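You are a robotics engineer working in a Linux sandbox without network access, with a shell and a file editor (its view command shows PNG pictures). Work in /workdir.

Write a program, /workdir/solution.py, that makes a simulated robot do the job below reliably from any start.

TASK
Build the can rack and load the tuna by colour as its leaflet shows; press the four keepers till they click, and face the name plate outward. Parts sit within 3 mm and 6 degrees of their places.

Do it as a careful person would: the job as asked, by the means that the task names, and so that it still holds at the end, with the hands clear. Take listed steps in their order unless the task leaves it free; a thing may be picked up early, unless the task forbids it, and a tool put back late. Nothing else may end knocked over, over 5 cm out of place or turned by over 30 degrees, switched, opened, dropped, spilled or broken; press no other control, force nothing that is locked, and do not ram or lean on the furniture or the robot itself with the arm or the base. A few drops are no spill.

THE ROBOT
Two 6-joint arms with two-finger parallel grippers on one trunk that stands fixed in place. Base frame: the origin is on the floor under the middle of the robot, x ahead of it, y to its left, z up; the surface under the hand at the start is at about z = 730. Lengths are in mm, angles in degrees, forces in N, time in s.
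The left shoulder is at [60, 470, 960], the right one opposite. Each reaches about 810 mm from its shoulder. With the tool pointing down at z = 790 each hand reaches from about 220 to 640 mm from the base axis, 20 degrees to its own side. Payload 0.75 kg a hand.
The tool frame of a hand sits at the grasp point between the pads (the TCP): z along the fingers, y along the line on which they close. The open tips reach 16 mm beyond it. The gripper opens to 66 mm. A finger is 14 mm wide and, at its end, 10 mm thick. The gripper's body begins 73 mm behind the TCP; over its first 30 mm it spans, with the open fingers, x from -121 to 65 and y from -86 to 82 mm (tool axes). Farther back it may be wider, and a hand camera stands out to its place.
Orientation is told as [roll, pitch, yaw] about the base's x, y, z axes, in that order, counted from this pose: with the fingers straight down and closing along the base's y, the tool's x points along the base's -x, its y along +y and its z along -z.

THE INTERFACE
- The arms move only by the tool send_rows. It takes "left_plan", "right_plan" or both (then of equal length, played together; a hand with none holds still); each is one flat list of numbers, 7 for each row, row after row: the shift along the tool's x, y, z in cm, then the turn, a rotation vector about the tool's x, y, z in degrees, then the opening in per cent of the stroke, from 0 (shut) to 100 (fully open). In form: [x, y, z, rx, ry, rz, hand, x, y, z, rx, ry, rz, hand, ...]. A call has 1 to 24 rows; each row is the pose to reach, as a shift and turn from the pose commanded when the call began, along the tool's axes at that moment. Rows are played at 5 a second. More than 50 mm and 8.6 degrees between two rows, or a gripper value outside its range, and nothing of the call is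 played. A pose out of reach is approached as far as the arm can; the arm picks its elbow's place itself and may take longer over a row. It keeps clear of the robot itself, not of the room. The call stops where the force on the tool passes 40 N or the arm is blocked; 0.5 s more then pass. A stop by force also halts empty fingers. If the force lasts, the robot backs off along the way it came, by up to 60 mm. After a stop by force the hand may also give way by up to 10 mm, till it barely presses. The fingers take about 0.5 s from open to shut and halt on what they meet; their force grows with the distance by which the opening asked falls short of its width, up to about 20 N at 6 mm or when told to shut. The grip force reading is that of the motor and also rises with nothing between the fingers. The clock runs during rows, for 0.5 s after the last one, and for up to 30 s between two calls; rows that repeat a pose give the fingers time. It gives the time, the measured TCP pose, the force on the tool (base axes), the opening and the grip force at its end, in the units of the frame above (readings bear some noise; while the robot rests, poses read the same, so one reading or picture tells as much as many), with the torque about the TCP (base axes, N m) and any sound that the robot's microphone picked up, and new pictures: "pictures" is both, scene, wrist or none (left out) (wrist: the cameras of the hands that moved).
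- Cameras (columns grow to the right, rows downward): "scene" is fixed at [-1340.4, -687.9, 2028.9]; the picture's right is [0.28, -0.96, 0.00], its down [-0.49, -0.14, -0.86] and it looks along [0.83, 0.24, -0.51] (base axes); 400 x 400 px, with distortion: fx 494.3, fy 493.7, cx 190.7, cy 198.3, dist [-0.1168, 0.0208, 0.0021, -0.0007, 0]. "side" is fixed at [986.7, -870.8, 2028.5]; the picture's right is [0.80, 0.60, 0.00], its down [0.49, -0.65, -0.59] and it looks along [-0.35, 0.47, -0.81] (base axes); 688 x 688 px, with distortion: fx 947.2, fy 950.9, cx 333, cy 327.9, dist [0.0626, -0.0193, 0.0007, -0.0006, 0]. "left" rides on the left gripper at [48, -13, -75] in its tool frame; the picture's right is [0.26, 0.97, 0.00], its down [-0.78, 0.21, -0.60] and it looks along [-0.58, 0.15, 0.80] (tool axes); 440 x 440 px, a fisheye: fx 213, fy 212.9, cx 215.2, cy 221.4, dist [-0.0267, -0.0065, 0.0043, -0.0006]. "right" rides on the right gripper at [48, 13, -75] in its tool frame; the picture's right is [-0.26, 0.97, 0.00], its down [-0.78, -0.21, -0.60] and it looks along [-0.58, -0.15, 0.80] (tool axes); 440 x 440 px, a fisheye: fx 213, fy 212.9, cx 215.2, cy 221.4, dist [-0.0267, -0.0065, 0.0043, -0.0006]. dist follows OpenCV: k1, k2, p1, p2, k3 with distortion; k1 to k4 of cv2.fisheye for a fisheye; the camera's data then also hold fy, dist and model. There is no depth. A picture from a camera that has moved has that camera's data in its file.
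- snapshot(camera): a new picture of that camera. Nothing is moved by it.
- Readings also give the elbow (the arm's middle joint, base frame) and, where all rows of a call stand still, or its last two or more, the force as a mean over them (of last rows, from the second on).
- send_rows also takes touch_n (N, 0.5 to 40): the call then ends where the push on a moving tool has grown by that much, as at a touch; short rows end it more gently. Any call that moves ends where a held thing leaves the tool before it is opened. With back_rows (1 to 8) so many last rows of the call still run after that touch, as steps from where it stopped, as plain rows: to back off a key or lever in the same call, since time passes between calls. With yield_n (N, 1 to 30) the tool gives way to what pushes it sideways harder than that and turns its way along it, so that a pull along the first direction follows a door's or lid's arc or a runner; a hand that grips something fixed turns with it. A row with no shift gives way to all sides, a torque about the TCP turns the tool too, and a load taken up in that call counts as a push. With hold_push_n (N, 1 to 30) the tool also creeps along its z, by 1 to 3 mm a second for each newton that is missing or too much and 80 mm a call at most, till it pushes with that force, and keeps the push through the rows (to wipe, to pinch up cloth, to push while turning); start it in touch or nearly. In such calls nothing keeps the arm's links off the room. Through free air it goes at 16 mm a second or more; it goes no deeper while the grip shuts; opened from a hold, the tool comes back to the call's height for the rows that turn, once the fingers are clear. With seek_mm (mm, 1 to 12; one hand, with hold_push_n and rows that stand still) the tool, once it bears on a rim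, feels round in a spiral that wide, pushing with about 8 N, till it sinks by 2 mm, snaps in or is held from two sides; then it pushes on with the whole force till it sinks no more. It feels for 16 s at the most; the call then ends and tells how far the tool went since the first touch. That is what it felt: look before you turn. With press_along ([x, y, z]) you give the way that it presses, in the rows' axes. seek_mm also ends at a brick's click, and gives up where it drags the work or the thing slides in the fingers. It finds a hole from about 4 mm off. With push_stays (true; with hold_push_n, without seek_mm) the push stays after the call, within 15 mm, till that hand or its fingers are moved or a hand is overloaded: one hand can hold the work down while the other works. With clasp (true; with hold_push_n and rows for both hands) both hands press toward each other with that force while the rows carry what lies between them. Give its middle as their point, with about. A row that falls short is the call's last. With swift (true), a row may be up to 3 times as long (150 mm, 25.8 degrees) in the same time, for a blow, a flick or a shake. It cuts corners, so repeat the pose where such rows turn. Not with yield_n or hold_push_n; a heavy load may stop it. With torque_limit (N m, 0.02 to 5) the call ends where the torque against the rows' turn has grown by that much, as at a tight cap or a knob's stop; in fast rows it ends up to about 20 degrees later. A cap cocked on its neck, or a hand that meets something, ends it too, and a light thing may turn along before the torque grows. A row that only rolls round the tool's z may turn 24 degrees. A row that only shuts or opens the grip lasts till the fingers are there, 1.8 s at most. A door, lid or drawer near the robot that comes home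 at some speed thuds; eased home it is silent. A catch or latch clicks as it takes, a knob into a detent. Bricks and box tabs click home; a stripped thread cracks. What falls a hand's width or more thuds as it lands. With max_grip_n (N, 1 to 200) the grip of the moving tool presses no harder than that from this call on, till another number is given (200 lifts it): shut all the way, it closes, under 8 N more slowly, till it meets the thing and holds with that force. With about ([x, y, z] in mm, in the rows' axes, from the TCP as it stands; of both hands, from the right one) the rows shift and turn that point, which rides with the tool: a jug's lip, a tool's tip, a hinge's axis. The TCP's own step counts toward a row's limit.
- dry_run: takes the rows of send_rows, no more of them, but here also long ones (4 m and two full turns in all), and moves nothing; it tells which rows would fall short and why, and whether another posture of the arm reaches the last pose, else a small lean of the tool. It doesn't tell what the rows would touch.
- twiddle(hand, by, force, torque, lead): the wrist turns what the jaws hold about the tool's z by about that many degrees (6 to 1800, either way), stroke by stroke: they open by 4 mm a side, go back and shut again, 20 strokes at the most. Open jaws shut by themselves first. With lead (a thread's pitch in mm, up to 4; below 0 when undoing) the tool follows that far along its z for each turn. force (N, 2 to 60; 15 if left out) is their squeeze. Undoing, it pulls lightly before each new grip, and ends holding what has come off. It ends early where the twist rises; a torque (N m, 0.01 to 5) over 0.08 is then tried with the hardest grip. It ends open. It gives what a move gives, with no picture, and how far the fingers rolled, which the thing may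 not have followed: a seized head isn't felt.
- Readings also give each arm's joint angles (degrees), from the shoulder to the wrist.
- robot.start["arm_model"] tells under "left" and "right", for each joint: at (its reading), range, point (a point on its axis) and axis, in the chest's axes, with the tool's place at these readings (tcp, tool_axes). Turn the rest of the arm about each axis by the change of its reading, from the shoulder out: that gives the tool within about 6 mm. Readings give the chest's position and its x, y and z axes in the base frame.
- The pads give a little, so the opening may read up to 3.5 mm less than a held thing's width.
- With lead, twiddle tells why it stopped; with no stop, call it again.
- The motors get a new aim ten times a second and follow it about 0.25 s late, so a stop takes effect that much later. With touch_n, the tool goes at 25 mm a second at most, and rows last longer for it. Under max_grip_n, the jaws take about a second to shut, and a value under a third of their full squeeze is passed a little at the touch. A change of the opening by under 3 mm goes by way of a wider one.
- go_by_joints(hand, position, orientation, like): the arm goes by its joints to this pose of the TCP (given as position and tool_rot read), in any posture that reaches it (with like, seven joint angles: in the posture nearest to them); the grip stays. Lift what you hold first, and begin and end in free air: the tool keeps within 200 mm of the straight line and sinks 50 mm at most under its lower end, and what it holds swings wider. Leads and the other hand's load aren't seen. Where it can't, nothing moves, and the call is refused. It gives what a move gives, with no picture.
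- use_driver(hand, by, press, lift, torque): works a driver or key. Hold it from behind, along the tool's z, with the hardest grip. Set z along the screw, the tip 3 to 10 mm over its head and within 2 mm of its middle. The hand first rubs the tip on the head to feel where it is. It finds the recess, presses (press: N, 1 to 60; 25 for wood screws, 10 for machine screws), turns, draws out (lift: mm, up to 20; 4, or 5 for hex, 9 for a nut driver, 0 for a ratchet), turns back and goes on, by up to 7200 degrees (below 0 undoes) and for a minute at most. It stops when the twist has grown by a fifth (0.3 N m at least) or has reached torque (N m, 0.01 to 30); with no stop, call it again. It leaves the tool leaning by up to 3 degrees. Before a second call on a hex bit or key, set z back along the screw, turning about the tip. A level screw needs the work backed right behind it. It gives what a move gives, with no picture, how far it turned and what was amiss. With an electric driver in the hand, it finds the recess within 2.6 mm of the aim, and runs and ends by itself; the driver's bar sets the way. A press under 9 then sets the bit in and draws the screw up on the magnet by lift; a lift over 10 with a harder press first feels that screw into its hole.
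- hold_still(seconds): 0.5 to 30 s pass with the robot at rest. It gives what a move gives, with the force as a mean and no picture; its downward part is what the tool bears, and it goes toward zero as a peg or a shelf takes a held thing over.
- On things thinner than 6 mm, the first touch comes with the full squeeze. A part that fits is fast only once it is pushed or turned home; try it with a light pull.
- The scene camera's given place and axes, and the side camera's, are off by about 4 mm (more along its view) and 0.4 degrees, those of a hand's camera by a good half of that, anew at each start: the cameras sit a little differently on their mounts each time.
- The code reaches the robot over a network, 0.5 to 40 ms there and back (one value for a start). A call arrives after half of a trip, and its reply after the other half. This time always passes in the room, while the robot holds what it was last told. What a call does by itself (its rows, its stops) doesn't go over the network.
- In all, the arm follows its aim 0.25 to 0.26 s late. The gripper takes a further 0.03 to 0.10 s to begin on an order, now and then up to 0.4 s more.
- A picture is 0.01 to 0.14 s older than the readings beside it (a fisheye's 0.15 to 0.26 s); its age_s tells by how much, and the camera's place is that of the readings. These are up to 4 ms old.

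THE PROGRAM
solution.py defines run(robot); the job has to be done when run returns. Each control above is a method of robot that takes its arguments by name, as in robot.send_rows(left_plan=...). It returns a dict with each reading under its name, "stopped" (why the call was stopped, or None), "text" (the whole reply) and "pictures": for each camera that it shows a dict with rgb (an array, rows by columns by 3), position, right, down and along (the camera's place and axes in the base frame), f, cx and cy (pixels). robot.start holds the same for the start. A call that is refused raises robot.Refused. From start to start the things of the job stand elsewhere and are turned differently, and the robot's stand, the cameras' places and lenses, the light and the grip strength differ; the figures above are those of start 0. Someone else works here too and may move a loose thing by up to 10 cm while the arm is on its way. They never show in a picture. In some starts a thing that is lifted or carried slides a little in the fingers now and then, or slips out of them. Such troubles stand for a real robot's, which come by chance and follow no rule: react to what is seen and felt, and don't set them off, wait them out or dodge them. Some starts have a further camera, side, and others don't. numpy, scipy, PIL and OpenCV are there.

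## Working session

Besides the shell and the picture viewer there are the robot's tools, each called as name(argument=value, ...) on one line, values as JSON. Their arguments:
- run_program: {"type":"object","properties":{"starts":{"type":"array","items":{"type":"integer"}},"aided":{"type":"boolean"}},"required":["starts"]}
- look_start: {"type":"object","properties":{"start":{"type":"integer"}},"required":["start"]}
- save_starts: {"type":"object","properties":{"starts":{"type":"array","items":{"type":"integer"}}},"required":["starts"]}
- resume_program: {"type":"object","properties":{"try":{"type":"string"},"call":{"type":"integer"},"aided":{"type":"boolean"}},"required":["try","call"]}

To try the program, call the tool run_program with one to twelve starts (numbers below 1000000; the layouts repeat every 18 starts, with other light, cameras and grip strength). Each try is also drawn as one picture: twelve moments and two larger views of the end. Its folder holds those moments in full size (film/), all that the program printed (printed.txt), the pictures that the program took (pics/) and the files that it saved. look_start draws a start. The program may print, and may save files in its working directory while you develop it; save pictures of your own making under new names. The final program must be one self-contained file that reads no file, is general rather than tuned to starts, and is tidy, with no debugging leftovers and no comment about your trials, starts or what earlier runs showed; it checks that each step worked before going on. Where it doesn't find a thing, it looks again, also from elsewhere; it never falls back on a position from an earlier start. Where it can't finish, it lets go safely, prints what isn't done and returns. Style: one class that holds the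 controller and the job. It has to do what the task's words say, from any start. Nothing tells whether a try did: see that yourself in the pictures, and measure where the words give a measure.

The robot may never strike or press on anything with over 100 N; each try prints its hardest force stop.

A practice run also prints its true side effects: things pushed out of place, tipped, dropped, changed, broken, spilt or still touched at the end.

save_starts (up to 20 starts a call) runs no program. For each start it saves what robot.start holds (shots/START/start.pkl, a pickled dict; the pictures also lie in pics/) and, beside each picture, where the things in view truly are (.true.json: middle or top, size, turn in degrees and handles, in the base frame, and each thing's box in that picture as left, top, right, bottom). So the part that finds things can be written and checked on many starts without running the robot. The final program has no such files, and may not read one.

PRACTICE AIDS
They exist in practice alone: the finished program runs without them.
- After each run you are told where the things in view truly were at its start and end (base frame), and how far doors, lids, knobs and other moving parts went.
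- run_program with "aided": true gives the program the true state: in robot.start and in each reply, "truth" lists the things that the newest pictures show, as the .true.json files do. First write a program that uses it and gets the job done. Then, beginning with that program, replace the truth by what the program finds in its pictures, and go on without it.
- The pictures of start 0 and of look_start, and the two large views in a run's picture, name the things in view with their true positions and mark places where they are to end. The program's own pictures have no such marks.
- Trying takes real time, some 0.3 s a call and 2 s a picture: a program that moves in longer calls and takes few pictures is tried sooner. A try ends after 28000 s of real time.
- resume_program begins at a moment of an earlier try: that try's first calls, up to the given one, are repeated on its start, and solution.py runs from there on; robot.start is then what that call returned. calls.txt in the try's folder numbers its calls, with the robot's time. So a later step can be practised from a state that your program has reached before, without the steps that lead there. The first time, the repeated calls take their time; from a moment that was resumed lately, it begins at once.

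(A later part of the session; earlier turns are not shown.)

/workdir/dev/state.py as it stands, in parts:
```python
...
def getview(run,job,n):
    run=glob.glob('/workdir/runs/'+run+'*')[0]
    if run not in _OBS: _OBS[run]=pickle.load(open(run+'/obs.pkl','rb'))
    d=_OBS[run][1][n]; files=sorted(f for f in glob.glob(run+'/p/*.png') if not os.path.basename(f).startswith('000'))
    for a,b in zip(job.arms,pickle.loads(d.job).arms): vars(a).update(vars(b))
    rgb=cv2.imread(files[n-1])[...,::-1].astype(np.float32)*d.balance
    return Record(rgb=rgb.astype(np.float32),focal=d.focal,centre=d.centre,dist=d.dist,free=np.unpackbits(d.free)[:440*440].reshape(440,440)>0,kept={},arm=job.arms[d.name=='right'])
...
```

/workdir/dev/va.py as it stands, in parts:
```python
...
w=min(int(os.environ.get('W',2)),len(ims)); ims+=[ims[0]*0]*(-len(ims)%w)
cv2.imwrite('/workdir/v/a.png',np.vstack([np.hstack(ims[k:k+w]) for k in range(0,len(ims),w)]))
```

run_program(starts=[3600,3601,3602,3603,3604,3605])

```text
start 3600: the program ran to its end; ended at 1134 s after 514 calls; force stops 0; side effects: none; picture: runs/028_start3600/film.png
truly, at the start (base frame, mm): bamboo plinth middle [586.0, -105.0, 752.0], turned -90.0 degrees; stepped side middle [614.0, 177.0, 789.0], turned 180.0 degrees; stepped side middle [666.0, 177.0, 789.0], turned 180.0 degrees; collared rod middle [408.0, 177.0, 759.0], turned -90.0 degrees; collared rod middle [448.0, 177.0, 759.0], turned -90.0 degrees; collared rod middle [488.0, 177.0, 759.0], turned -90.0 degrees; collared rod middle [528.0, 177.0, 759.0], turned -90.0 degrees; small tuna can middle [424.0, -418.0, 778.0], turned 180.0 degrees; small tuna can middle [534.0, -356.0, 778.0], turned 180.0 degrees; small tuna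 can middle [424.0, -294.0, 778.0], turned 180.0 degrees; small tuna can middle [424.0, -480.0, 778.0], turned 180.0 degrees; small tuna can middle [534.0, -418.0, 778.0], turned 180.0 degrees; small tuna can middle [424.0, -356.0, 778.0], turned 180.0 degrees; small tuna can middle [534.0, -294.0, 778.0], turned 180.0 degrees; small tuna can middle [534.0, -480.0, 778.0], turned 180.0 degrees; name plate middle [425.0, -105.0, 764.0], turned -90.0 degrees
truly, at the end (base frame, mm): bamboo plinth middle [586.0, -105.0, 752.0], turned -90.0 degrees; stepped side middle [590.0, -217.0, 793.0], turned -90.0 degrees; stepped side middle [590.0, 7.0, 793.0], turned -90.0 degrees; collared rod middle [654.0, -106.0, 830.0], turned 90.0 degrees; collared rod middle [605.0, -106.0, 830.0], turned -90.0 degrees; collared rod middle [576.0, -105.0, 785.0], turned -90.0 degrees; collared rod middle [527.0, -105.0, 785.0], turned -90.0 degrees; small tuna can middle [551.0, -31.0, 813.0], turned 0.0 degrees; small tuna can middle [551.0, -80.0, 813.0], turned 0.0 degrees; small tuna can middle [551.0, -180.0, 813.0], turned -180.0 degrees; small tuna can middle [551.0, -130.0, 813.0], turned 0.0 degrees; small tuna can middle [629.0, -30.0, 858.0], turned 0.0 degrees; small tuna can middle [629.0, -80.0, 858.0], turned 0.0 degrees; small tuna can middle [629.0, -180.0, 858.0], turned 0.0 degrees; small tuna can middle [629.0, -130.0, 858.0], turned 0.0 degrees; name plate middle [502.0, -104.0, 768.0], turned -90.0 degrees
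The rack is built and loaded.

start 3601: the program ran to its end; ended at 1137 s after 528 calls; force stops 0; side effects: none; picture: runs/028_start3601/film.png
truly, at the start (base frame, mm): bamboo plinth middle [486.0, -5.0, 752.0], turned -90.0 degrees; stepped side middle [514.0, 277.0, 789.0], turned 180.0 degrees; stepped side middle [566.0, 277.0, 789.0], turned 180.0 degrees; collared rod middle [308.0, 277.0, 759.0], turned -90.0 degrees; collared rod middle [348.0, 277.0, 759.0], turned -90.0 degrees; collared rod middle [388.0, 277.0, 759.0], turned -90.0 degrees; collared rod middle [428.0, 277.0, 759.0], turned -90.0 degrees; small tuna can middle [324.0, -318.0, 778.0], turned 180.0 degrees; small tuna can middle [434.0, -256.0, 778.0], turned 180.0 degrees; small tuna can middle [324.0, -194.0, 778.0], turned 180.0 degrees; small tuna can middle [324.0, -380.0, 778.0], turned 180.0 degrees; small tuna can middle [434.0, -318.0, 778.0], turned 180.0 degrees; small tuna can middle [324.0, -256.0, 778.0], turned 180.0 degrees; small tuna can middle [434.0, -194.0, 778.0], turned 180.0 degrees; small tuna can middle [434.0, -380.0, 778.0], turned 180.0 degrees; name plate middle [325.0, -5.0, 764.0], turned -90.0 degrees
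truly, at the end (base frame, mm): bamboo plinth middle [486.0, -5.0, 752.0], turned -90.0 degrees; stepped side middle [491.0, -117.0, 793.0], turned -90.0 degrees; stepped side middle [491.0, 107.0, 793.0], turned -90.0 degrees; collared rod middle [476.0, -5.0, 785.0], turned -90.0 degrees; collared rod middle [427.0, -6.0, 785.0], turned -90.0 degrees; collared rod middle [554.0, -6.0, 830.0], turned -90.0 degrees; collared rod middle [505.0, -5.0, 830.0], turned -90.0 degrees; small tuna can middle [452.0, 69.0, 813.0], turned 0.0 degrees; small tuna can middle [452.0, 19.0, 813.0], turned 0.0 degrees; small tuna can middle [452.0, -30.0, 813.0], turned 0.0 degrees; small tuna can middle [451.0, -80.0, 813.0], turned -180.0 degrees; small tuna can middle [530.0, 70.0, 858.0], turned 180.0 degrees; small tuna can middle [530.0, 21.0, 858.0], turned 0.0 degrees; small tuna can middle [530.0, -80.0, 858.0], turned 0.0 degrees; small tuna can middle [530.0, -30.0, 858.0], turned 0.0 degrees; name plate middle [402.0, -6.0, 768.0], turned -90.0 degrees
The rack is built and loaded.

start 3602: the program ran to its end; ended at 1045 s after 479 calls; force stops 0; side effects: none; picture: runs/028_start3602/film.png
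truly, at the start (base frame, mm): bamboo plinth middle [536.0, -105.0, 752.0], turned -90.0 degrees; stepped side middle [564.0, 177.0, 789.0], turned 180.0 degrees; stepped side middle [616.0, 177.0, 789.0], turned 180.0 degrees; collared rod middle [358.0, 177.0, 759.0], turned -90.0 degrees; collared rod middle [398.0, 177.0, 759.0], turned -90.0 degrees; collared rod middle [438.0, 177.0, 759.0], turned -90.0 degrees; collared rod middle [478.0, 177.0, 759.0], turned -90.0 degrees; small tuna can middle [374.0, -418.0, 778.0], turned 180.0 degrees; small tuna can middle [484.0, -356.0, 778.0], turned 180.0 degrees; small tuna can middle [374.0, -294.0, 778.0], turned 180.0 degrees; small tuna can middle [374.0, -480.0, 778.0], turned 180.0 degrees; small tuna can middle [484.0, -418.0, 778.0], turned 180.0 degrees; small tuna can middle [374.0, -356.0, 778.0], turned 180.0 degrees; small tuna can middle [484.0, -294.0, 778.0], turned 180.0 degrees; small tuna can middle [484.0, -480.0, 778.0], turned 180.0 degrees; name plate middle [375.0, -105.0, 764.0], turned -90.0 degrees
truly, at the end (base frame, mm): bamboo plinth middle [536.0, -105.0, 752.0], turned -90.0 degrees; stepped side middle [540.0, -217.0, 793.0], turned -90.0 degrees; stepped side middle [540.0, 7.0, 793.0], turned -90.0 degrees; collared rod middle [604.0, -105.0, 830.0], turned -90.0 degrees; collared rod middle [477.0, -105.0, 785.0], turned -90.0 degrees; collared rod middle [555.0, -104.0, 830.0], turned -90.0 degrees; collared rod middle [526.0, -106.0, 785.0], turned -90.0 degrees; small tuna can middle [501.0, -30.0, 813.0], turned 0.0 degrees; small tuna can middle [501.0, -81.0, 813.0], turned 0.0 degrees; small tuna can middle [501.0, -180.0, 813.0], turned -180.0 degrees; small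 tuna can middle [501.0, -130.0, 813.0], turned -180.0 degrees; small tuna can middle [579.0, -81.0, 858.0], turned 0.0 degrees; small tuna can middle [579.0, -31.0, 858.0], turned 0.0 degrees; small tuna can middle [579.0, -180.0, 858.0], turned 0.0 degrees; small tuna can middle [579.0, -130.0, 858.0], turned 0.0 degrees; name plate middle [452.0, -105.0, 768.0], turned -90.0 degrees
The rack is built and loaded.

start 3603: the program ran to its end; ended at 1572 s after 650 calls; force stops 0; side effects: none; picture: runs/028_start3603/film.png
truly, at the start (base frame, mm): bamboo plinth middle [500.0, 6.0, 752.0], turned 95.0 degrees; stepped side middle [510.0, 301.0, 789.0], turned 180.0 degrees; stepped side middle [562.0, 300.0, 789.0], turned 180.0 degrees; collared rod middle [304.0, 303.0, 759.0], turned -90.0 degrees; collared rod middle [344.0, 302.0, 759.0], turned -90.0 degrees; collared rod middle [384.0, 302.0, 759.0], turned -90.0 degrees; collared rod middle [424.0, 302.0, 759.0], turned -90.0 degrees; small tuna can middle [315.0, -293.0, 778.0], turned 180.0 degrees; small tuna can middle [425.0, -231.0, 778.0], turned 180.0 degrees; small tuna can middle [316.0, -169.0, 778.0], turned 180.0 degrees; small tuna can middle [314.0, -355.0, 778.0], turned 180.0 degrees; small tuna can middle [425.0, -293.0, 778.0], turned 180.0 degrees; small tuna can middle [315.0, -231.0, 778.0], turned 180.0 degrees; small tuna can middle [426.0, -169.0, 778.0], turned 180.0 degrees; small tuna can middle [424.0, -355.0, 778.0], turned 180.0 degrees; name plate middle [319.0, 20.0, 764.0], turned -90.0 degrees
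truly, at the end (base frame, mm): bamboo plinth middle [500.0, 6.0, 752.0], turned 95.0 degrees; stepped side middle [486.0, 118.0, 793.0], turned 95.0 degrees; stepped side middle [506.0, -106.0, 793.0], turned 95.0 degrees; collared rod middle [559.0, 13.0, 785.0], turned 95.0 degrees; collared rod middle [433.0, 0.0, 830.0], turned -85.0 degrees; collared rod middle [511.0, 8.0, 785.0], turned -85.0 degrees; collared rod middle [482.0, 4.0, 830.0], turned -85.0 degrees; small tuna can middle [542.0, -66.0, 813.0], turned 5.0 degrees; small tuna can middle [537.0, -16.0, 813.0], turned 5.0 degrees; small tuna can middle [533.0, 35.0, 813.0], turned -175.0 degrees; small tuna can middle [528.0, 84.0, 813.0], turned 5.0 degrees; small tuna can middle [464.0, -73.0, 858.0], turned 5.0 degrees; small tuna can middle [460.0, -24.0, 858.0], turned 5.0 degrees; small tuna can middle [451.0, 75.0, 858.0], turned 5.0 degrees; small tuna can middle [455.0, 26.0, 858.0], turned 5.0 degrees; name plate middle [583.0, 14.0, 768.0], turned 95.0 degrees
The rack is built and loaded.

start 3604: the program ran to its end; ended at 1209 s after 599 calls; force stops 0; side effects: none; picture: runs/028_start3604/film.png
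truly, at the start (base frame, mm): bamboo plinth middle [586.0, -55.0, 752.0], turned -90.0 degrees; stepped side middle [614.0, 227.0, 789.0], turned 180.0 degrees; stepped side middle [666.0, 227.0, 789.0], turned 180.0 degrees; collared rod middle [408.0, 227.0, 759.0], turned -90.0 degrees; collared rod middle [448.0, 227.0, 759.0], turned -90.0 degrees; collared rod middle [488.0, 227.0, 759.0], turned -90.0 degrees; collared rod middle [528.0, 227.0, 759.0], turned -90.0 degrees; small tuna can middle [424.0, -368.0, 778.0], turned 180.0 degrees; small tuna can middle [534.0, -306.0, 778.0], turned 180.0 degrees; small tuna can middle [424.0, -244.0, 778.0], turned 180.0 degrees; small tuna can middle [424.0, -430.0, 778.0], turned 180.0 degrees; small tuna can middle [534.0, -368.0, 778.0], turned 180.0 degrees; small tuna can middle [424.0, -306.0, 778.0], turned 180.0 degrees; small tuna can middle [534.0, -244.0, 778.0], turned 180.0 degrees; small tuna can middle [534.0, -430.0, 778.0], turned 180.0 degrees; name plate middle [425.0, -55.0, 764.0], turned -90.0 degrees
truly, at the end (base frame, mm): bamboo plinth middle [585.0, -55.0, 752.0], turned -90.0 degrees; stepped side middle [589.0, -168.0, 793.0], turned -90.0 degrees; stepped side middle [590.0, 57.0, 793.0], turned -90.0 degrees; collared rod middle [526.0, -55.0, 785.0], turned -90.0 degrees; collared rod middle [575.0, -55.0, 785.0], turned -90.0 degrees; collared rod middle [653.0, -56.0, 830.0], turned -90.0 degrees; collared rod middle [604.0, -55.0, 830.0], turned -90.0 degrees; small tuna can middle [551.0, 19.0, 813.0], turned 0.0 degrees; small tuna can middle [551.0, -30.0, 813.0], turned 0.0 degrees; small tuna can middle [550.0, -79.0, 813.0], turned 0.0 degrees; small tuna can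 middle [550.0, -129.0, 813.0], turned 0.0 degrees; small tuna can middle [629.0, 20.0, 858.0], turned 180.0 degrees; small tuna can middle [629.0, -30.0, 858.0], turned 0.0 degrees; small tuna can middle [628.0, -130.0, 858.0], turned 0.0 degrees; small tuna can middle [628.0, -81.0, 858.0], turned 0.0 degrees; name plate middle [502.0, -55.0, 768.0], turned -90.0 degrees
The rack is built and loaded.

start 3605: the program ran to its end; ended at 1141 s after 476 calls; force stops 0; side effects: none; picture: runs/028_start3605/film.png
truly, at the start (base frame, mm): bamboo plinth middle [536.0, -55.0, 752.0], turned -90.0 degrees; stepped side middle [564.0, 227.0, 789.0], turned 180.0 degrees; stepped side middle [616.0, 227.0, 789.0], turned 180.0 degrees; collared rod middle [358.0, 227.0, 759.0], turned -90.0 degrees; collared rod middle [398.0, 227.0, 759.0], turned -90.0 degrees; collared rod middle [438.0, 227.0, 759.0], turned -90.0 degrees; collared rod middle [478.0, 227.0, 759.0], turned -90.0 degrees; small tuna can middle [374.0, -368.0, 778.0], turned 180.0 degrees; small tuna can middle [484.0, -306.0, 778.0], turned 180.0 degrees; small tuna can middle [374.0, -244.0, 778.0], turned 180.0 degrees; small tuna can middle [374.0, -430.0, 778.0], turned 180.0 degrees; small tuna can middle [484.0, -368.0, 778.0], turned 180.0 degrees; small tuna can middle [374.0, -306.0, 778.0], turned 180.0 degrees; small tuna can middle [484.0, -244.0, 778.0], turned 180.0 degrees; small tuna can middle [484.0, -430.0, 778.0], turned 180.0 degrees; name plate middle [375.0, -55.0, 764.0], turned -90.0 degrees
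truly, at the end (base frame, mm): bamboo plinth middle [536.0, -55.0, 752.0], turned -90.0 degrees; stepped side middle [541.0, -167.0, 793.0], turned -90.0 degrees; stepped side middle [541.0, 57.0, 793.0], turned -90.0 degrees; collared rod middle [604.0, -56.0, 830.0], turned -90.0 degrees; collared rod middle [477.0, -55.0, 785.0], turned -90.0 degrees; collared rod middle [555.0, -56.0, 830.0], turned -90.0 degrees; collared rod middle [526.0, -55.0, 785.0], turned -90.0 degrees; small tuna can middle [502.0, 20.0, 813.0], turned 0.0 degrees; small tuna can middle [502.0, -30.0, 813.0], turned 0.0 degrees; small tuna can middle [502.0, -79.0, 813.0], turned 0.0 degrees; small tuna can middle [501.0, -131.0, 813.0], turned 180.0 degrees; small tuna can middle [580.0, 19.0, 858.0], turned 0.0 degrees; small tuna can middle [580.0, -30.0, 858.0], turned 0.0 degrees; small tuna can middle [580.0, -130.0, 858.0], turned 0.0 degrees; small tuna can middle [580.0, -80.0, 858.0], turned 0.0 degrees; name plate middle [452.0, -54.0, 768.0], turned -90.0 degrees
The rack is built and loaded.
```

```bash
cd /workdir; md5sum solution.py old/final028.py; for r in runs/028*; do ls $r | tr '\n' ' '; echo; [ -d $r/p ] || cp -r $r/pics $r/p; done; grep -h -i -c "left the tool" runs/028*/calls.txt; head -5 runs/028_start3600/calls.txt | cut -c1-200
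```

```text
5af8a629550f603439e623693bfafedc  solution.py
5af8a629550f603439e623693bfafedc  old/final028.py
calls.txt film film.png pics printed.txt solution.py 
calls.txt film film.png pics printed.txt solution.py 
calls.txt film film.png pics printed.txt solution.py 
calls.txt film film.png pics printed.txt solution.py 
calls.txt film film.png pics printed.txt solution.py 
calls.txt film film.png pics printed.txt solution.py 
0
0
0
0
0
0
1 1.7 s go_by_joints
2 5.5 s send_rows
3 6.3 s go_by_joints
4 10.4 s send_rows
5 10.4 s snapshot
```

View /workdir/runs/028_start3603/film.png

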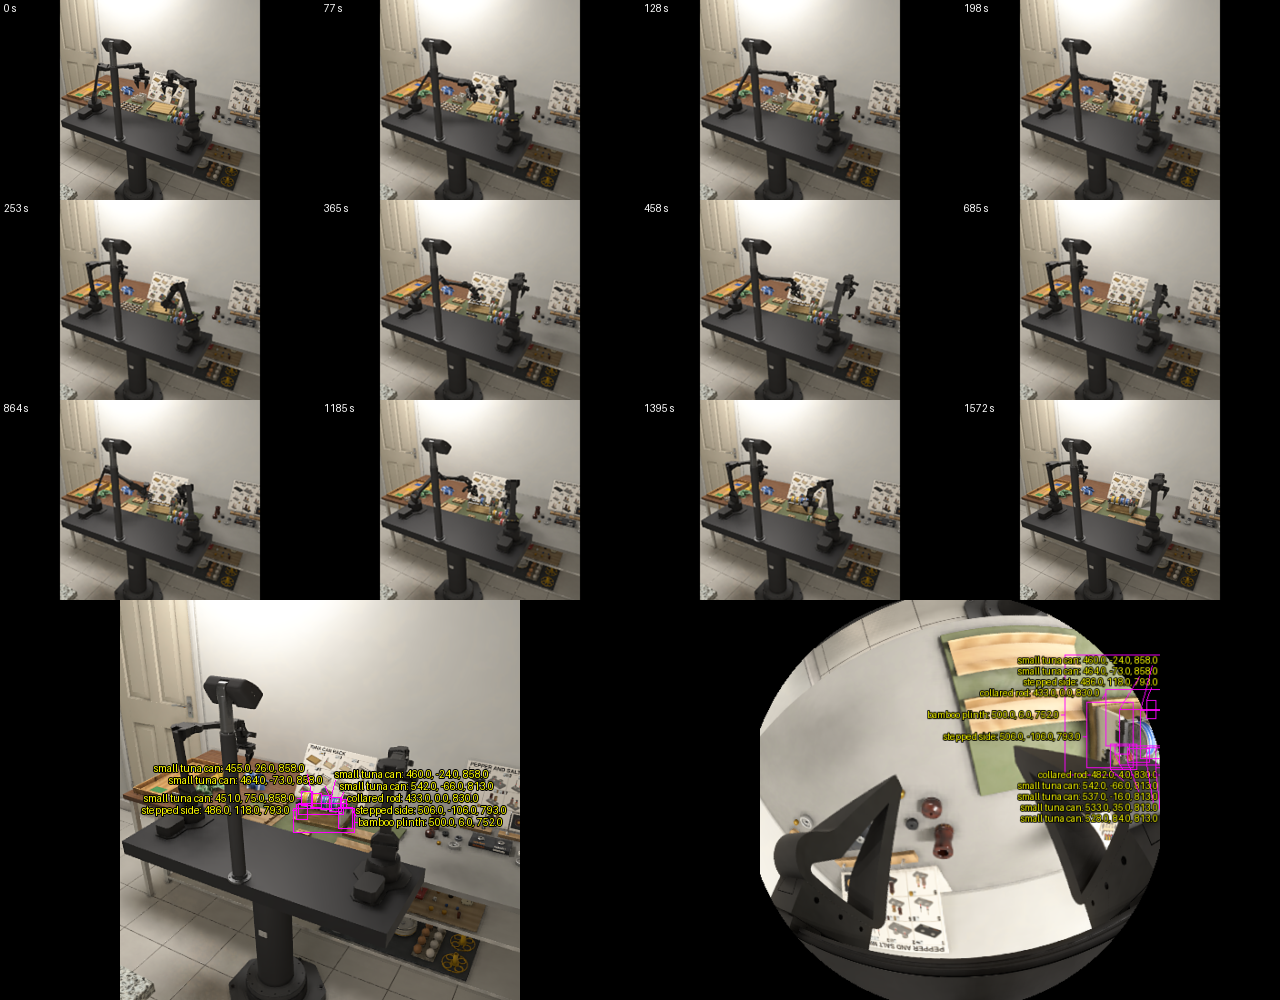

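```bash
cd /workdir; cat > dev/endv.py <<'E'
# python dev/endv.py RUNGLOB : last two pictures of each try -> v/a.png
import cv2,glob,numpy as np,sys
ims=[]
for r in sorted(glob.glob('/workdir/runs/'+sys.argv[1])):
    files=sorted(f for f in glob.glob(r+'/p/*.png') if not f.split('/')[-1].startswith('000'))
    for f in files[-2:]:
        im=cv2.resize(cv2.imread(f)[0:300,70:370],None,fx=1.5,fy=1.5,interpolation=cv2.INTER_CUBIC)
        cv2.putText(im,r[-4:],(5,20),0,.7,(255,255,255),2); ims.append(im)
ims+=[ims[0]*0]*(-len(ims)%4)
cv2.imwrite('/workdir/v/a.png',np.vstack([np.hstack(ims[k:k+4]) for k in range(0,len(ims),4)]))
E
python dev/endv.py '028*'; for r in runs/028*; do awk '{print $4}' $r/calls.txt | sort | uniq -c | tr '\n' ' '; echo; done; grep -v "s send_rows$\|s snapshot$\|s go_by_joints$" runs/028*/calls.txt | head
```

```text
      2 go_by_joints     310 send_rows     202 snapshot 
      2 go_by_joints     320 send_rows     206 snapshot 
      2 go_by_joints     289 send_rows     188 snapshot 
      4 go_by_joints     391 send_rows     255 snapshot 
      2 go_by_joints     362 send_rows     235 snapshot 
      2 go_by_joints     282 send_rows     192 snapshot 
```

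View /workdir/v/a.png

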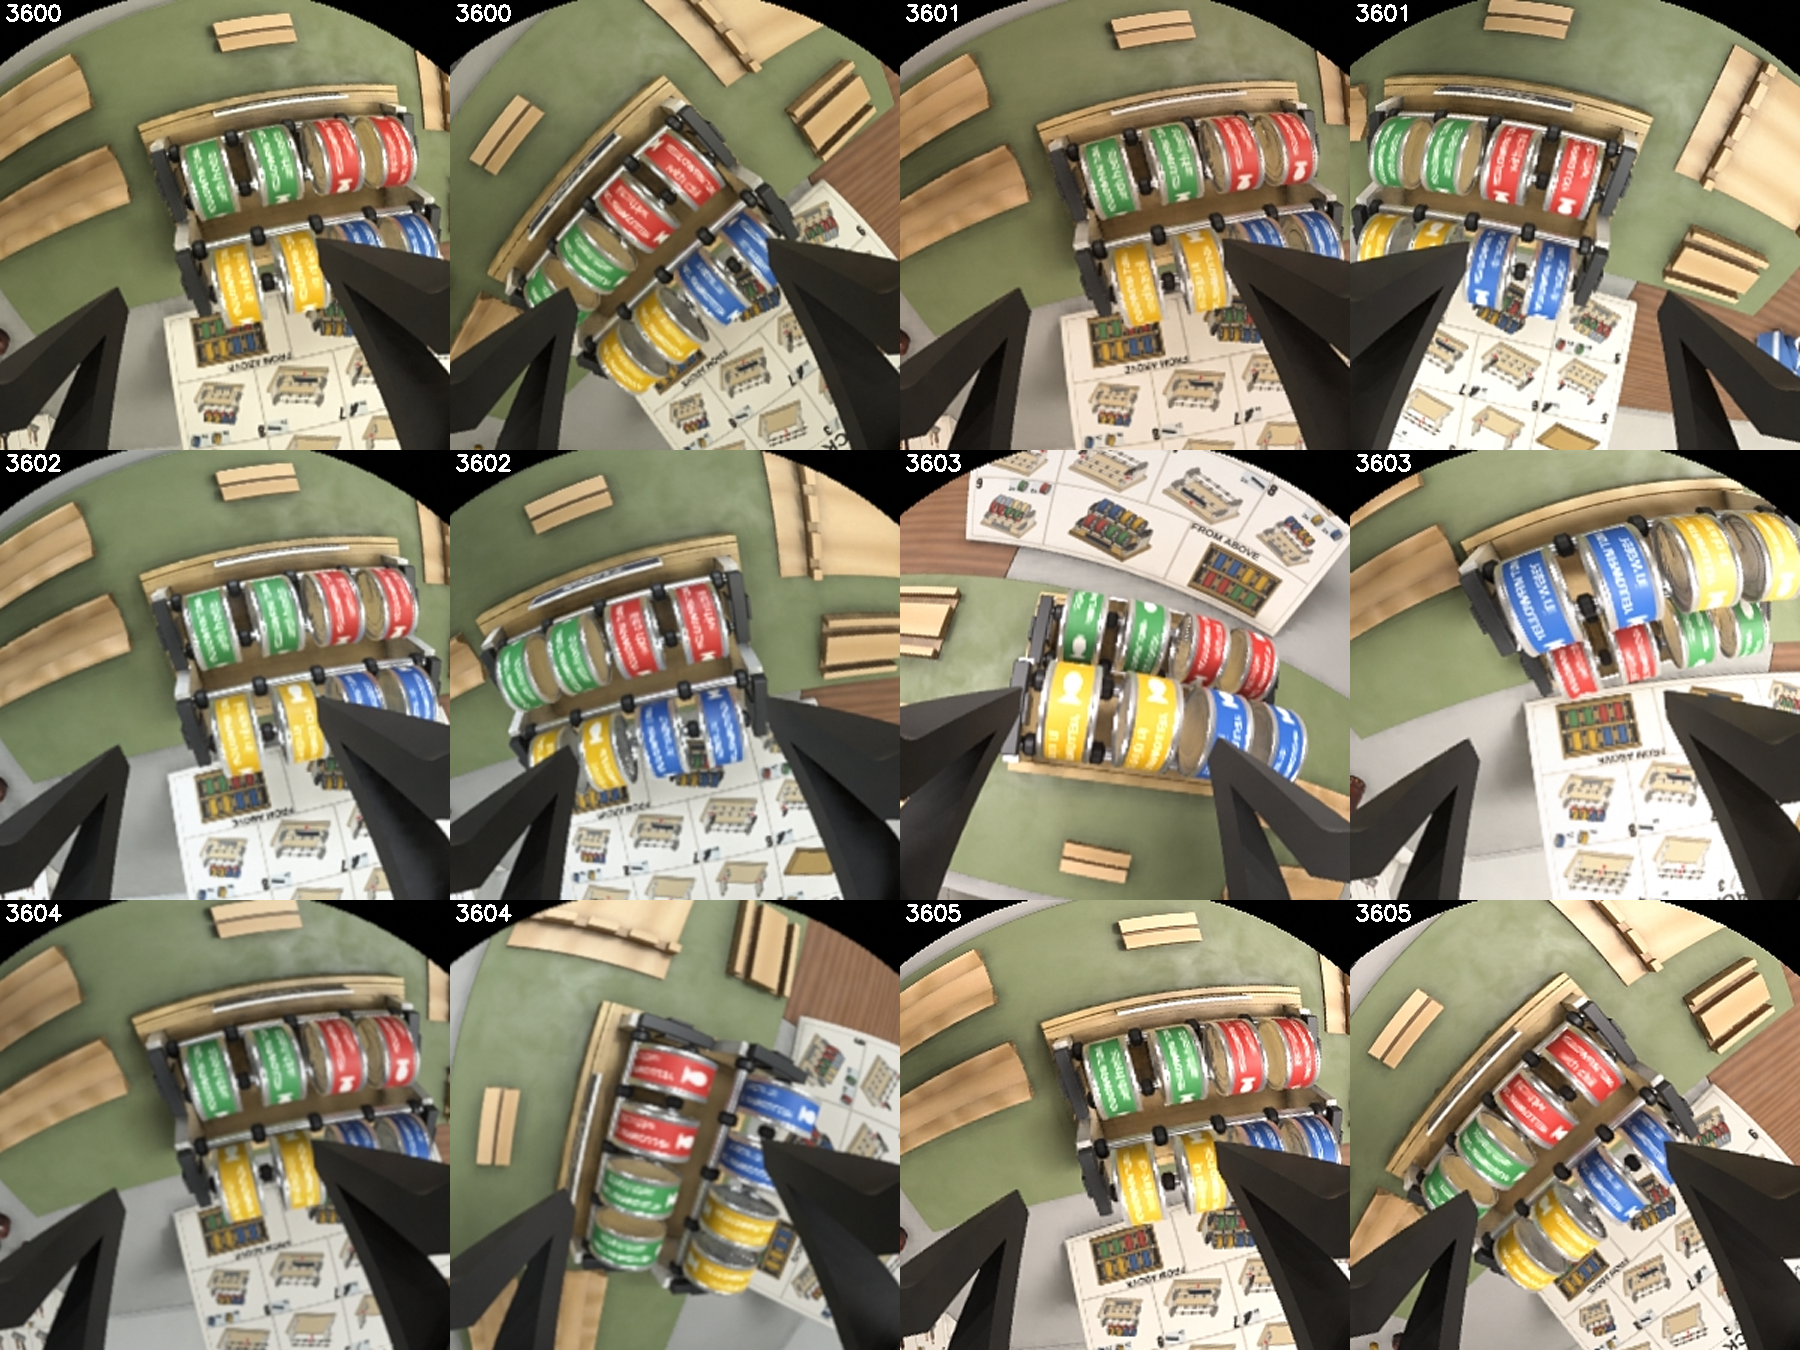

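run_program(starts=[3606,3607,3608,3609,3610,3611])

```text
start 3606: the program ran to its end; ended at 1227 s after 562 calls; force stops 0; side effects: none; picture: runs/029_start3606/film.png
truly, at the start (base frame, mm): bamboo plinth middle [526.0, -2.0, 752.0], turned -91.0 degrees; stepped side middle [559.0, 279.0, 789.0], turned 179.0 degrees; stepped side middle [611.0, 278.0, 789.0], turned 179.0 degrees; collared rod middle [353.0, 283.0, 759.0], turned -91.0 degrees; collared rod middle [393.0, 282.0, 759.0], turned -91.0 degrees; collared rod middle [433.0, 281.0, 759.0], turned -91.0 degrees; collared rod middle [473.0, 281.0, 759.0], turned -91.0 degrees; small tuna can middle [358.0, -312.0, 778.0], turned 179.0 degrees; small tuna can middle [469.0, -252.0, 778.0], turned 179.0 degrees; small tuna can middle [360.0, -188.0, 778.0], turned 179.0 degrees; small tuna can middle [357.0, -374.0, 778.0], turned 179.0 degrees; small tuna can middle [468.0, -314.0, 778.0], turned 179.0 degrees; small tuna can middle [359.0, -250.0, 778.0], turned 179.0 degrees; small tuna can middle [470.0, -190.0, 778.0], turned 179.0 degrees; small tuna can middle [467.0, -376.0, 778.0], turned 179.0 degrees; name plate middle [365.0, 1.0, 764.0], turned -91.0 degrees
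truly, at the end (base frame, mm): bamboo plinth middle [526.0, -2.0, 752.0], turned -91.0 degrees; stepped side middle [528.0, -115.0, 793.0], turned -91.0 degrees; stepped side middle [532.0, 110.0, 793.0], turned -91.0 degrees; collared rod middle [467.0, -1.0, 785.0], turned -91.0 degrees; collared rod middle [545.0, -3.0, 830.0], turned 89.0 degrees; collared rod middle [516.0, -2.0, 785.0], turned -91.0 degrees; collared rod middle [594.0, -4.0, 830.0], turned -91.0 degrees; small tuna can middle [493.0, 72.0, 813.0], turned 179.0 degrees; small tuna can middle [492.0, 22.0, 813.0], turned -1.0 degrees; small tuna can middle [490.0, -78.0, 813.0], turned -1.0 degrees; small tuna can middle [491.0, -27.0, 813.0], turned -1.0 degrees; small tuna can middle [570.0, 21.0, 858.0], turned -1.0 degrees; small tuna can middle [571.0, 74.0, 858.0], turned 179.0 degrees; small tuna can middle [568.0, -78.0, 858.0], turned -1.0 degrees; small tuna can middle [569.0, -28.0, 858.0], turned -1.0 degrees; name plate middle [442.0, 0.0, 768.0], turned -91.0 degrees
The rack is built and loaded.

start 3607: the program ran to its end; ended at 1092 s after 490 calls; force stops 0; side effects: none; picture: runs/029_start3607/film.png
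truly, at the start (base frame, mm): bamboo plinth middle [536.0, -55.0, 752.0], turned -90.0 degrees; stepped side middle [564.0, 227.0, 789.0], turned 180.0 degrees; stepped side middle [616.0, 227.0, 789.0], turned 180.0 degrees; collared rod middle [358.0, 227.0, 759.0], turned -90.0 degrees; collared rod middle [398.0, 227.0, 759.0], turned -90.0 degrees; collared rod middle [438.0, 227.0, 759.0], turned -90.0 degrees; collared rod middle [478.0, 227.0, 759.0], turned -90.0 degrees; small tuna can middle [374.0, -368.0, 778.0], turned 180.0 degrees; small tuna can middle [484.0, -306.0, 778.0], turned 180.0 degrees; small tuna can middle [374.0, -244.0, 778.0], turned 180.0 degrees; small tuna can middle [374.0, -430.0, 778.0], turned 180.0 degrees; small tuna can middle [484.0, -368.0, 778.0], turned 180.0 degrees; small tuna can middle [374.0, -306.0, 778.0], turned 180.0 degrees; small tuna can middle [484.0, -244.0, 778.0], turned 180.0 degrees; small tuna can middle [484.0, -430.0, 778.0], turned 180.0 degrees; name plate middle [375.0, -55.0, 764.0], turned -90.0 degrees
truly, at the end (base frame, mm): bamboo plinth middle [536.0, -55.0, 752.0], turned -90.0 degrees; stepped side middle [541.0, -167.0, 793.0], turned -90.0 degrees; stepped side middle [541.0, 57.0, 793.0], turned -90.0 degrees; collared rod middle [477.0, -55.0, 785.0], turned -90.0 degrees; collared rod middle [604.0, -54.0, 830.0], turned 90.0 degrees; collared rod middle [555.0, -55.0, 830.0], turned -90.0 degrees; collared rod middle [526.0, -55.0, 785.0], turned -90.0 degrees; small tuna can middle [502.0, 18.0, 813.0], turned 0.0 degrees; small tuna can middle [502.0, -31.0, 813.0], turned 0.0 degrees; small tuna can middle [501.0, -130.0, 813.0], turned -180.0 degrees; small tuna can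 middle [502.0, -81.0, 813.0], turned 0.0 degrees; small tuna can middle [580.0, 18.0, 858.0], turned 0.0 degrees; small tuna can middle [579.0, -31.0, 858.0], turned 0.0 degrees; small tuna can middle [580.0, -131.0, 858.0], turned 0.0 degrees; small tuna can middle [580.0, -82.0, 858.0], turned 0.0 degrees; name plate middle [452.0, -55.0, 768.0], turned -90.0 degrees
The rack is built and loaded.

start 3608: the program ran to its end; ended at 1214 s after 629 calls; force stops 0; side effects: none; picture: runs/029_start3608/film.png
truly, at the start (base frame, mm): bamboo plinth middle [536.0, -105.0, 752.0], turned -90.0 degrees; stepped side middle [564.0, 177.0, 789.0], turned 180.0 degrees; stepped side middle [616.0, 177.0, 789.0], turned 180.0 degrees; collared rod middle [358.0, 177.0, 759.0], turned -90.0 degrees; collared rod middle [398.0, 177.0, 759.0], turned -90.0 degrees; collared rod middle [438.0, 177.0, 759.0], turned -90.0 degrees; collared rod middle [478.0, 177.0, 759.0], turned -90.0 degrees; small tuna can middle [374.0, -418.0, 778.0], turned 180.0 degrees; small tuna can middle [484.0, -356.0, 778.0], turned 180.0 degrees; small tuna can middle [374.0, -294.0, 778.0], turned 180.0 degrees; small tuna can middle [374.0, -480.0, 778.0], turned 180.0 degrees; small tuna can middle [484.0, -418.0, 778.0], turned 180.0 degrees; small tuna can middle [374.0, -356.0, 778.0], turned 180.0 degrees; small tuna can middle [484.0, -294.0, 778.0], turned 180.0 degrees; small tuna can middle [484.0, -480.0, 778.0], turned 180.0 degrees; name plate middle [375.0, -105.0, 764.0], turned -90.0 degrees
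truly, at the end (base frame, mm): bamboo plinth middle [536.0, -105.0, 752.0], turned -90.0 degrees; stepped side middle [540.0, -217.0, 793.0], turned -90.0 degrees; stepped side middle [540.0, 7.0, 793.0], turned -90.0 degrees; collared rod middle [604.0, -106.0, 830.0], turned -90.0 degrees; collared rod middle [477.0, -106.0, 785.0], turned -90.0 degrees; collared rod middle [555.0, -106.0, 830.0], turned -90.0 degrees; collared rod middle [526.0, -106.0, 785.0], turned -90.0 degrees; small tuna can middle [501.0, -30.0, 813.0], turned 0.0 degrees; small tuna can middle [501.0, -80.0, 813.0], turned 0.0 degrees; small tuna can middle [501.0, -130.0, 813.0], turned 0.0 degrees; small tuna can middle [501.0, -180.0, 813.0], turned -180.0 degrees; small tuna can middle [579.0, -78.0, 858.0], turned 0.0 degrees; small tuna can middle [579.0, -31.0, 858.0], turned 0.0 degrees; small tuna can middle [579.0, -179.0, 858.0], turned 0.0 degrees; small tuna can middle [579.0, -129.0, 858.0], turned 0.0 degrees; name plate middle [452.0, -106.0, 768.0], turned -90.0 degrees
The rack is built and loaded.

start 3609: the program ran to its end; ended at 1071 s after 535 calls; force stops 0; side effects: none; picture: runs/029_start3609/film.png
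truly, at the start (base frame, mm): bamboo plinth middle [531.0, -100.0, 752.0], turned -89.0 degrees; stepped side middle [554.0, 182.0, 789.0], turned -179.0 degrees; stepped side middle [606.0, 183.0, 789.0], turned -179.0 degrees; collared rod middle [348.0, 179.0, 759.0], turned -89.0 degrees; collared rod middle [388.0, 179.0, 759.0], turned -89.0 degrees; collared rod middle [428.0, 180.0, 759.0], turned -89.0 degrees; collared rod middle [468.0, 181.0, 759.0], turned -89.0 degrees; small tuna can middle [374.0, -416.0, 778.0], turned -179.0 degrees; small tuna can middle [483.0, -352.0, 778.0], turned -179.0 degrees; small tuna can middle [372.0, -292.0, 778.0], turned -179.0 degrees; small tuna can middle [375.0, -478.0, 778.0], turned -179.0 degrees; small tuna can middle [484.0, -414.0, 778.0], turned -179.0 degrees; small tuna can middle [373.0, -354.0, 778.0], turned -179.0 degrees; small tuna can middle [482.0, -290.0, 778.0], turned -179.0 degrees; small tuna can middle [485.0, -476.0, 778.0], turned -179.0 degrees; name plate middle [370.0, -103.0, 764.0], turned -89.0 degrees
truly, at the end (base frame, mm): bamboo plinth middle [531.0, -100.0, 752.0], turned -89.0 degrees; stepped side middle [537.0, -212.0, 793.0], turned -89.0 degrees; stepped side middle [534.0, 12.0, 793.0], turned -89.0 degrees; collared rod middle [599.0, -100.0, 830.0], turned -89.0 degrees; collared rod middle [550.0, -101.0, 830.0], turned -89.0 degrees; collared rod middle [521.0, -100.0, 785.0], turned -89.0 degrees; collared rod middle [472.0, -101.0, 785.0], turned -89.0 degrees; small tuna can middle [495.0, -25.0, 813.0], turned 1.0 degrees; small tuna can middle [496.0, -76.0, 813.0], turned 1.0 degrees; small tuna can middle [497.0, -177.0, 813.0], turned -179.0 degrees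; small tuna can middle [497.0, -126.0, 813.0], turned -179.0 degrees; small tuna can middle [573.0, -26.0, 858.0], turned 1.0 degrees; small tuna can middle [574.0, -76.0, 858.0], turned 1.0 degrees; small tuna can middle [575.0, -174.0, 858.0], turned 1.0 degrees; small tuna can middle [575.0, -124.0, 858.0], turned 1.0 degrees; name plate middle [447.0, -101.0, 768.0], turned -89.0 degrees
The rack is built and loaded.

start 3610: the program ran to its end; ended at 1064 s after 507 calls; force stops 0; side effects: none; picture: runs/029_start3610/film.png
truly, at the start (base frame, mm): bamboo plinth middle [486.0, 45.0, 752.0], turned -90.0 degrees; stepped side middle [514.0, 327.0, 789.0], turned 180.0 degrees; stepped side middle [566.0, 327.0, 789.0], turned 180.0 degrees; collared rod middle [308.0, 327.0, 759.0], turned -90.0 degrees; collared rod middle [348.0, 327.0, 759.0], turned -90.0 degrees; collared rod middle [388.0, 327.0, 759.0], turned -90.0 degrees; collared rod middle [428.0, 327.0, 759.0], turned -90.0 degrees; small tuna can middle [324.0, -268.0, 778.0], turned 180.0 degrees; small tuna can middle [434.0, -206.0, 778.0], turned 180.0 degrees; small tuna can middle [324.0, -144.0, 778.0], turned 180.0 degrees; small tuna can middle [324.0, -330.0, 778.0], turned 180.0 degrees; small tuna can middle [434.0, -268.0, 778.0], turned 180.0 degrees; small tuna can middle [324.0, -206.0, 778.0], turned 180.0 degrees; small tuna can middle [434.0, -144.0, 778.0], turned 180.0 degrees; small tuna can middle [434.0, -330.0, 778.0], turned 180.0 degrees; name plate middle [325.0, 45.0, 764.0], turned -90.0 degrees
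truly, at the end (base frame, mm): bamboo plinth middle [486.0, 45.0, 752.0], turned -90.0 degrees; stepped side middle [490.0, 157.0, 793.0], turned -90.0 degrees; stepped side middle [490.0, -67.0, 793.0], turned -90.0 degrees; collared rod middle [427.0, 45.0, 785.0], turned -90.0 degrees; collared rod middle [554.0, 45.0, 830.0], turned 90.0 degrees; collared rod middle [505.0, 44.0, 830.0], turned -90.0 degrees; collared rod middle [476.0, 44.0, 785.0], turned -90.0 degrees; small tuna can middle [451.0, 119.0, 813.0], turned 180.0 degrees; small tuna can middle [451.0, 70.0, 813.0], turned 0.0 degrees; small tuna can middle [451.0, -31.0, 813.0], turned 0.0 degrees; small tuna can middle [451.0, 19.0, 813.0], turned 0.0 degrees; small tuna can middle [529.0, 70.0, 858.0], turned 0.0 degrees; small tuna can middle [529.0, 121.0, 858.0], turned 180.0 degrees; small tuna can middle [529.0, -31.0, 858.0], turned 0.0 degrees; small tuna can middle [529.0, 20.0, 858.0], turned 0.0 degrees; name plate middle [402.0, 45.0, 768.0], turned -90.0 degrees
The rack is built and loaded.

start 3611: the program ran to its end; ended at 1110 s after 500 calls; force stops 0; side effects: none; picture: runs/029_start3611/film.png
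truly, at the start (base frame, mm): bamboo plinth middle [482.0, 9.0, 752.0], turned -90.0 degrees; stepped side middle [512.0, 291.0, 789.0], turned 180.0 degrees; stepped side middle [564.0, 291.0, 789.0], turned 180.0 degrees; collared rod middle [306.0, 293.0, 759.0], turned -90.0 degrees; collared rod middle [346.0, 292.0, 759.0], turned -90.0 degrees; collared rod middle [386.0, 292.0, 759.0], turned -90.0 degrees; collared rod middle [426.0, 292.0, 759.0], turned -90.0 degrees; small tuna can middle [318.0, -303.0, 778.0], turned 180.0 degrees; small tuna can middle [428.0, -241.0, 778.0], turned 180.0 degrees; small tuna can middle [318.0, -179.0, 778.0], turned 180.0 degrees; small tuna can middle [317.0, -365.0, 778.0], turned 180.0 degrees; small tuna can middle [428.0, -303.0, 778.0], turned 180.0 degrees; small tuna can middle [318.0, -241.0, 778.0], turned 180.0 degrees; small tuna can middle [428.0, -179.0, 778.0], turned 180.0 degrees; small tuna can middle [427.0, -365.0, 778.0], turned 180.0 degrees; name plate middle [321.0, 10.0, 764.0], turned -90.0 degrees
truly, at the end (base frame, mm): bamboo plinth middle [482.0, 9.0, 752.0], turned -90.0 degrees; stepped side middle [486.0, -103.0, 793.0], turned -90.0 degrees; stepped side middle [487.0, 122.0, 793.0], turned -90.0 degrees; collared rod middle [501.0, 9.0, 830.0], turned -90.0 degrees; collared rod middle [550.0, 9.0, 830.0], turned -90.0 degrees; collared rod middle [472.0, 9.0, 785.0], turned -90.0 degrees; collared rod middle [423.0, 9.0, 785.0], turned -90.0 degrees; small tuna can middle [448.0, 85.0, 813.0], turned 0.0 degrees; small tuna can middle [448.0, 33.0, 813.0], turned 0.0 degrees; small tuna can middle [447.0, -66.0, 813.0], turned 179.0 degrees; small tuna can middle [447.0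, -17.0, 813.0], turned 0.0 degrees; small tuna can middle [526.0, 34.0, 858.0], turned 0.0 degrees; small tuna can middle [526.0, 84.0, 858.0], turned 180.0 degrees; small tuna can middle [525.0, -65.0, 858.0], turned 0.0 degrees; small tuna can middle [525.0, -16.0, 858.0], turned 0.0 degrees; name plate middle [398.0, 9.0, 768.0], turned -90.0 degrees
The rack is built and loaded.
```

```bash
cd /workdir; md5sum solution.py runs/028_start3600/solution.py runs/029_start3611/solution.py; for r in runs/029*; do [ -d $r/p ] || cp -r $r/pics $r/p; done; python dev/endv.py '029*'; grep -v "s send_rows$\|s snapshot$\|s go_by_joints$" runs/029*/calls.txt | head; cat runs/029_start3606/printed.txt; cat runs/029_start3606/p/005_*.json | cut -c1-600
```

```text
5af8a629550f603439e623693bfafedc  solution.py
5af8a629550f603439e623693bfafedc  runs/028_start3600/solution.py
5af8a629550f603439e623693bfafedc  runs/029_start3611/solution.py
The rack is built and loaded.cat: 'runs/029_start3606/p/005_*.json': No such file or directory
```

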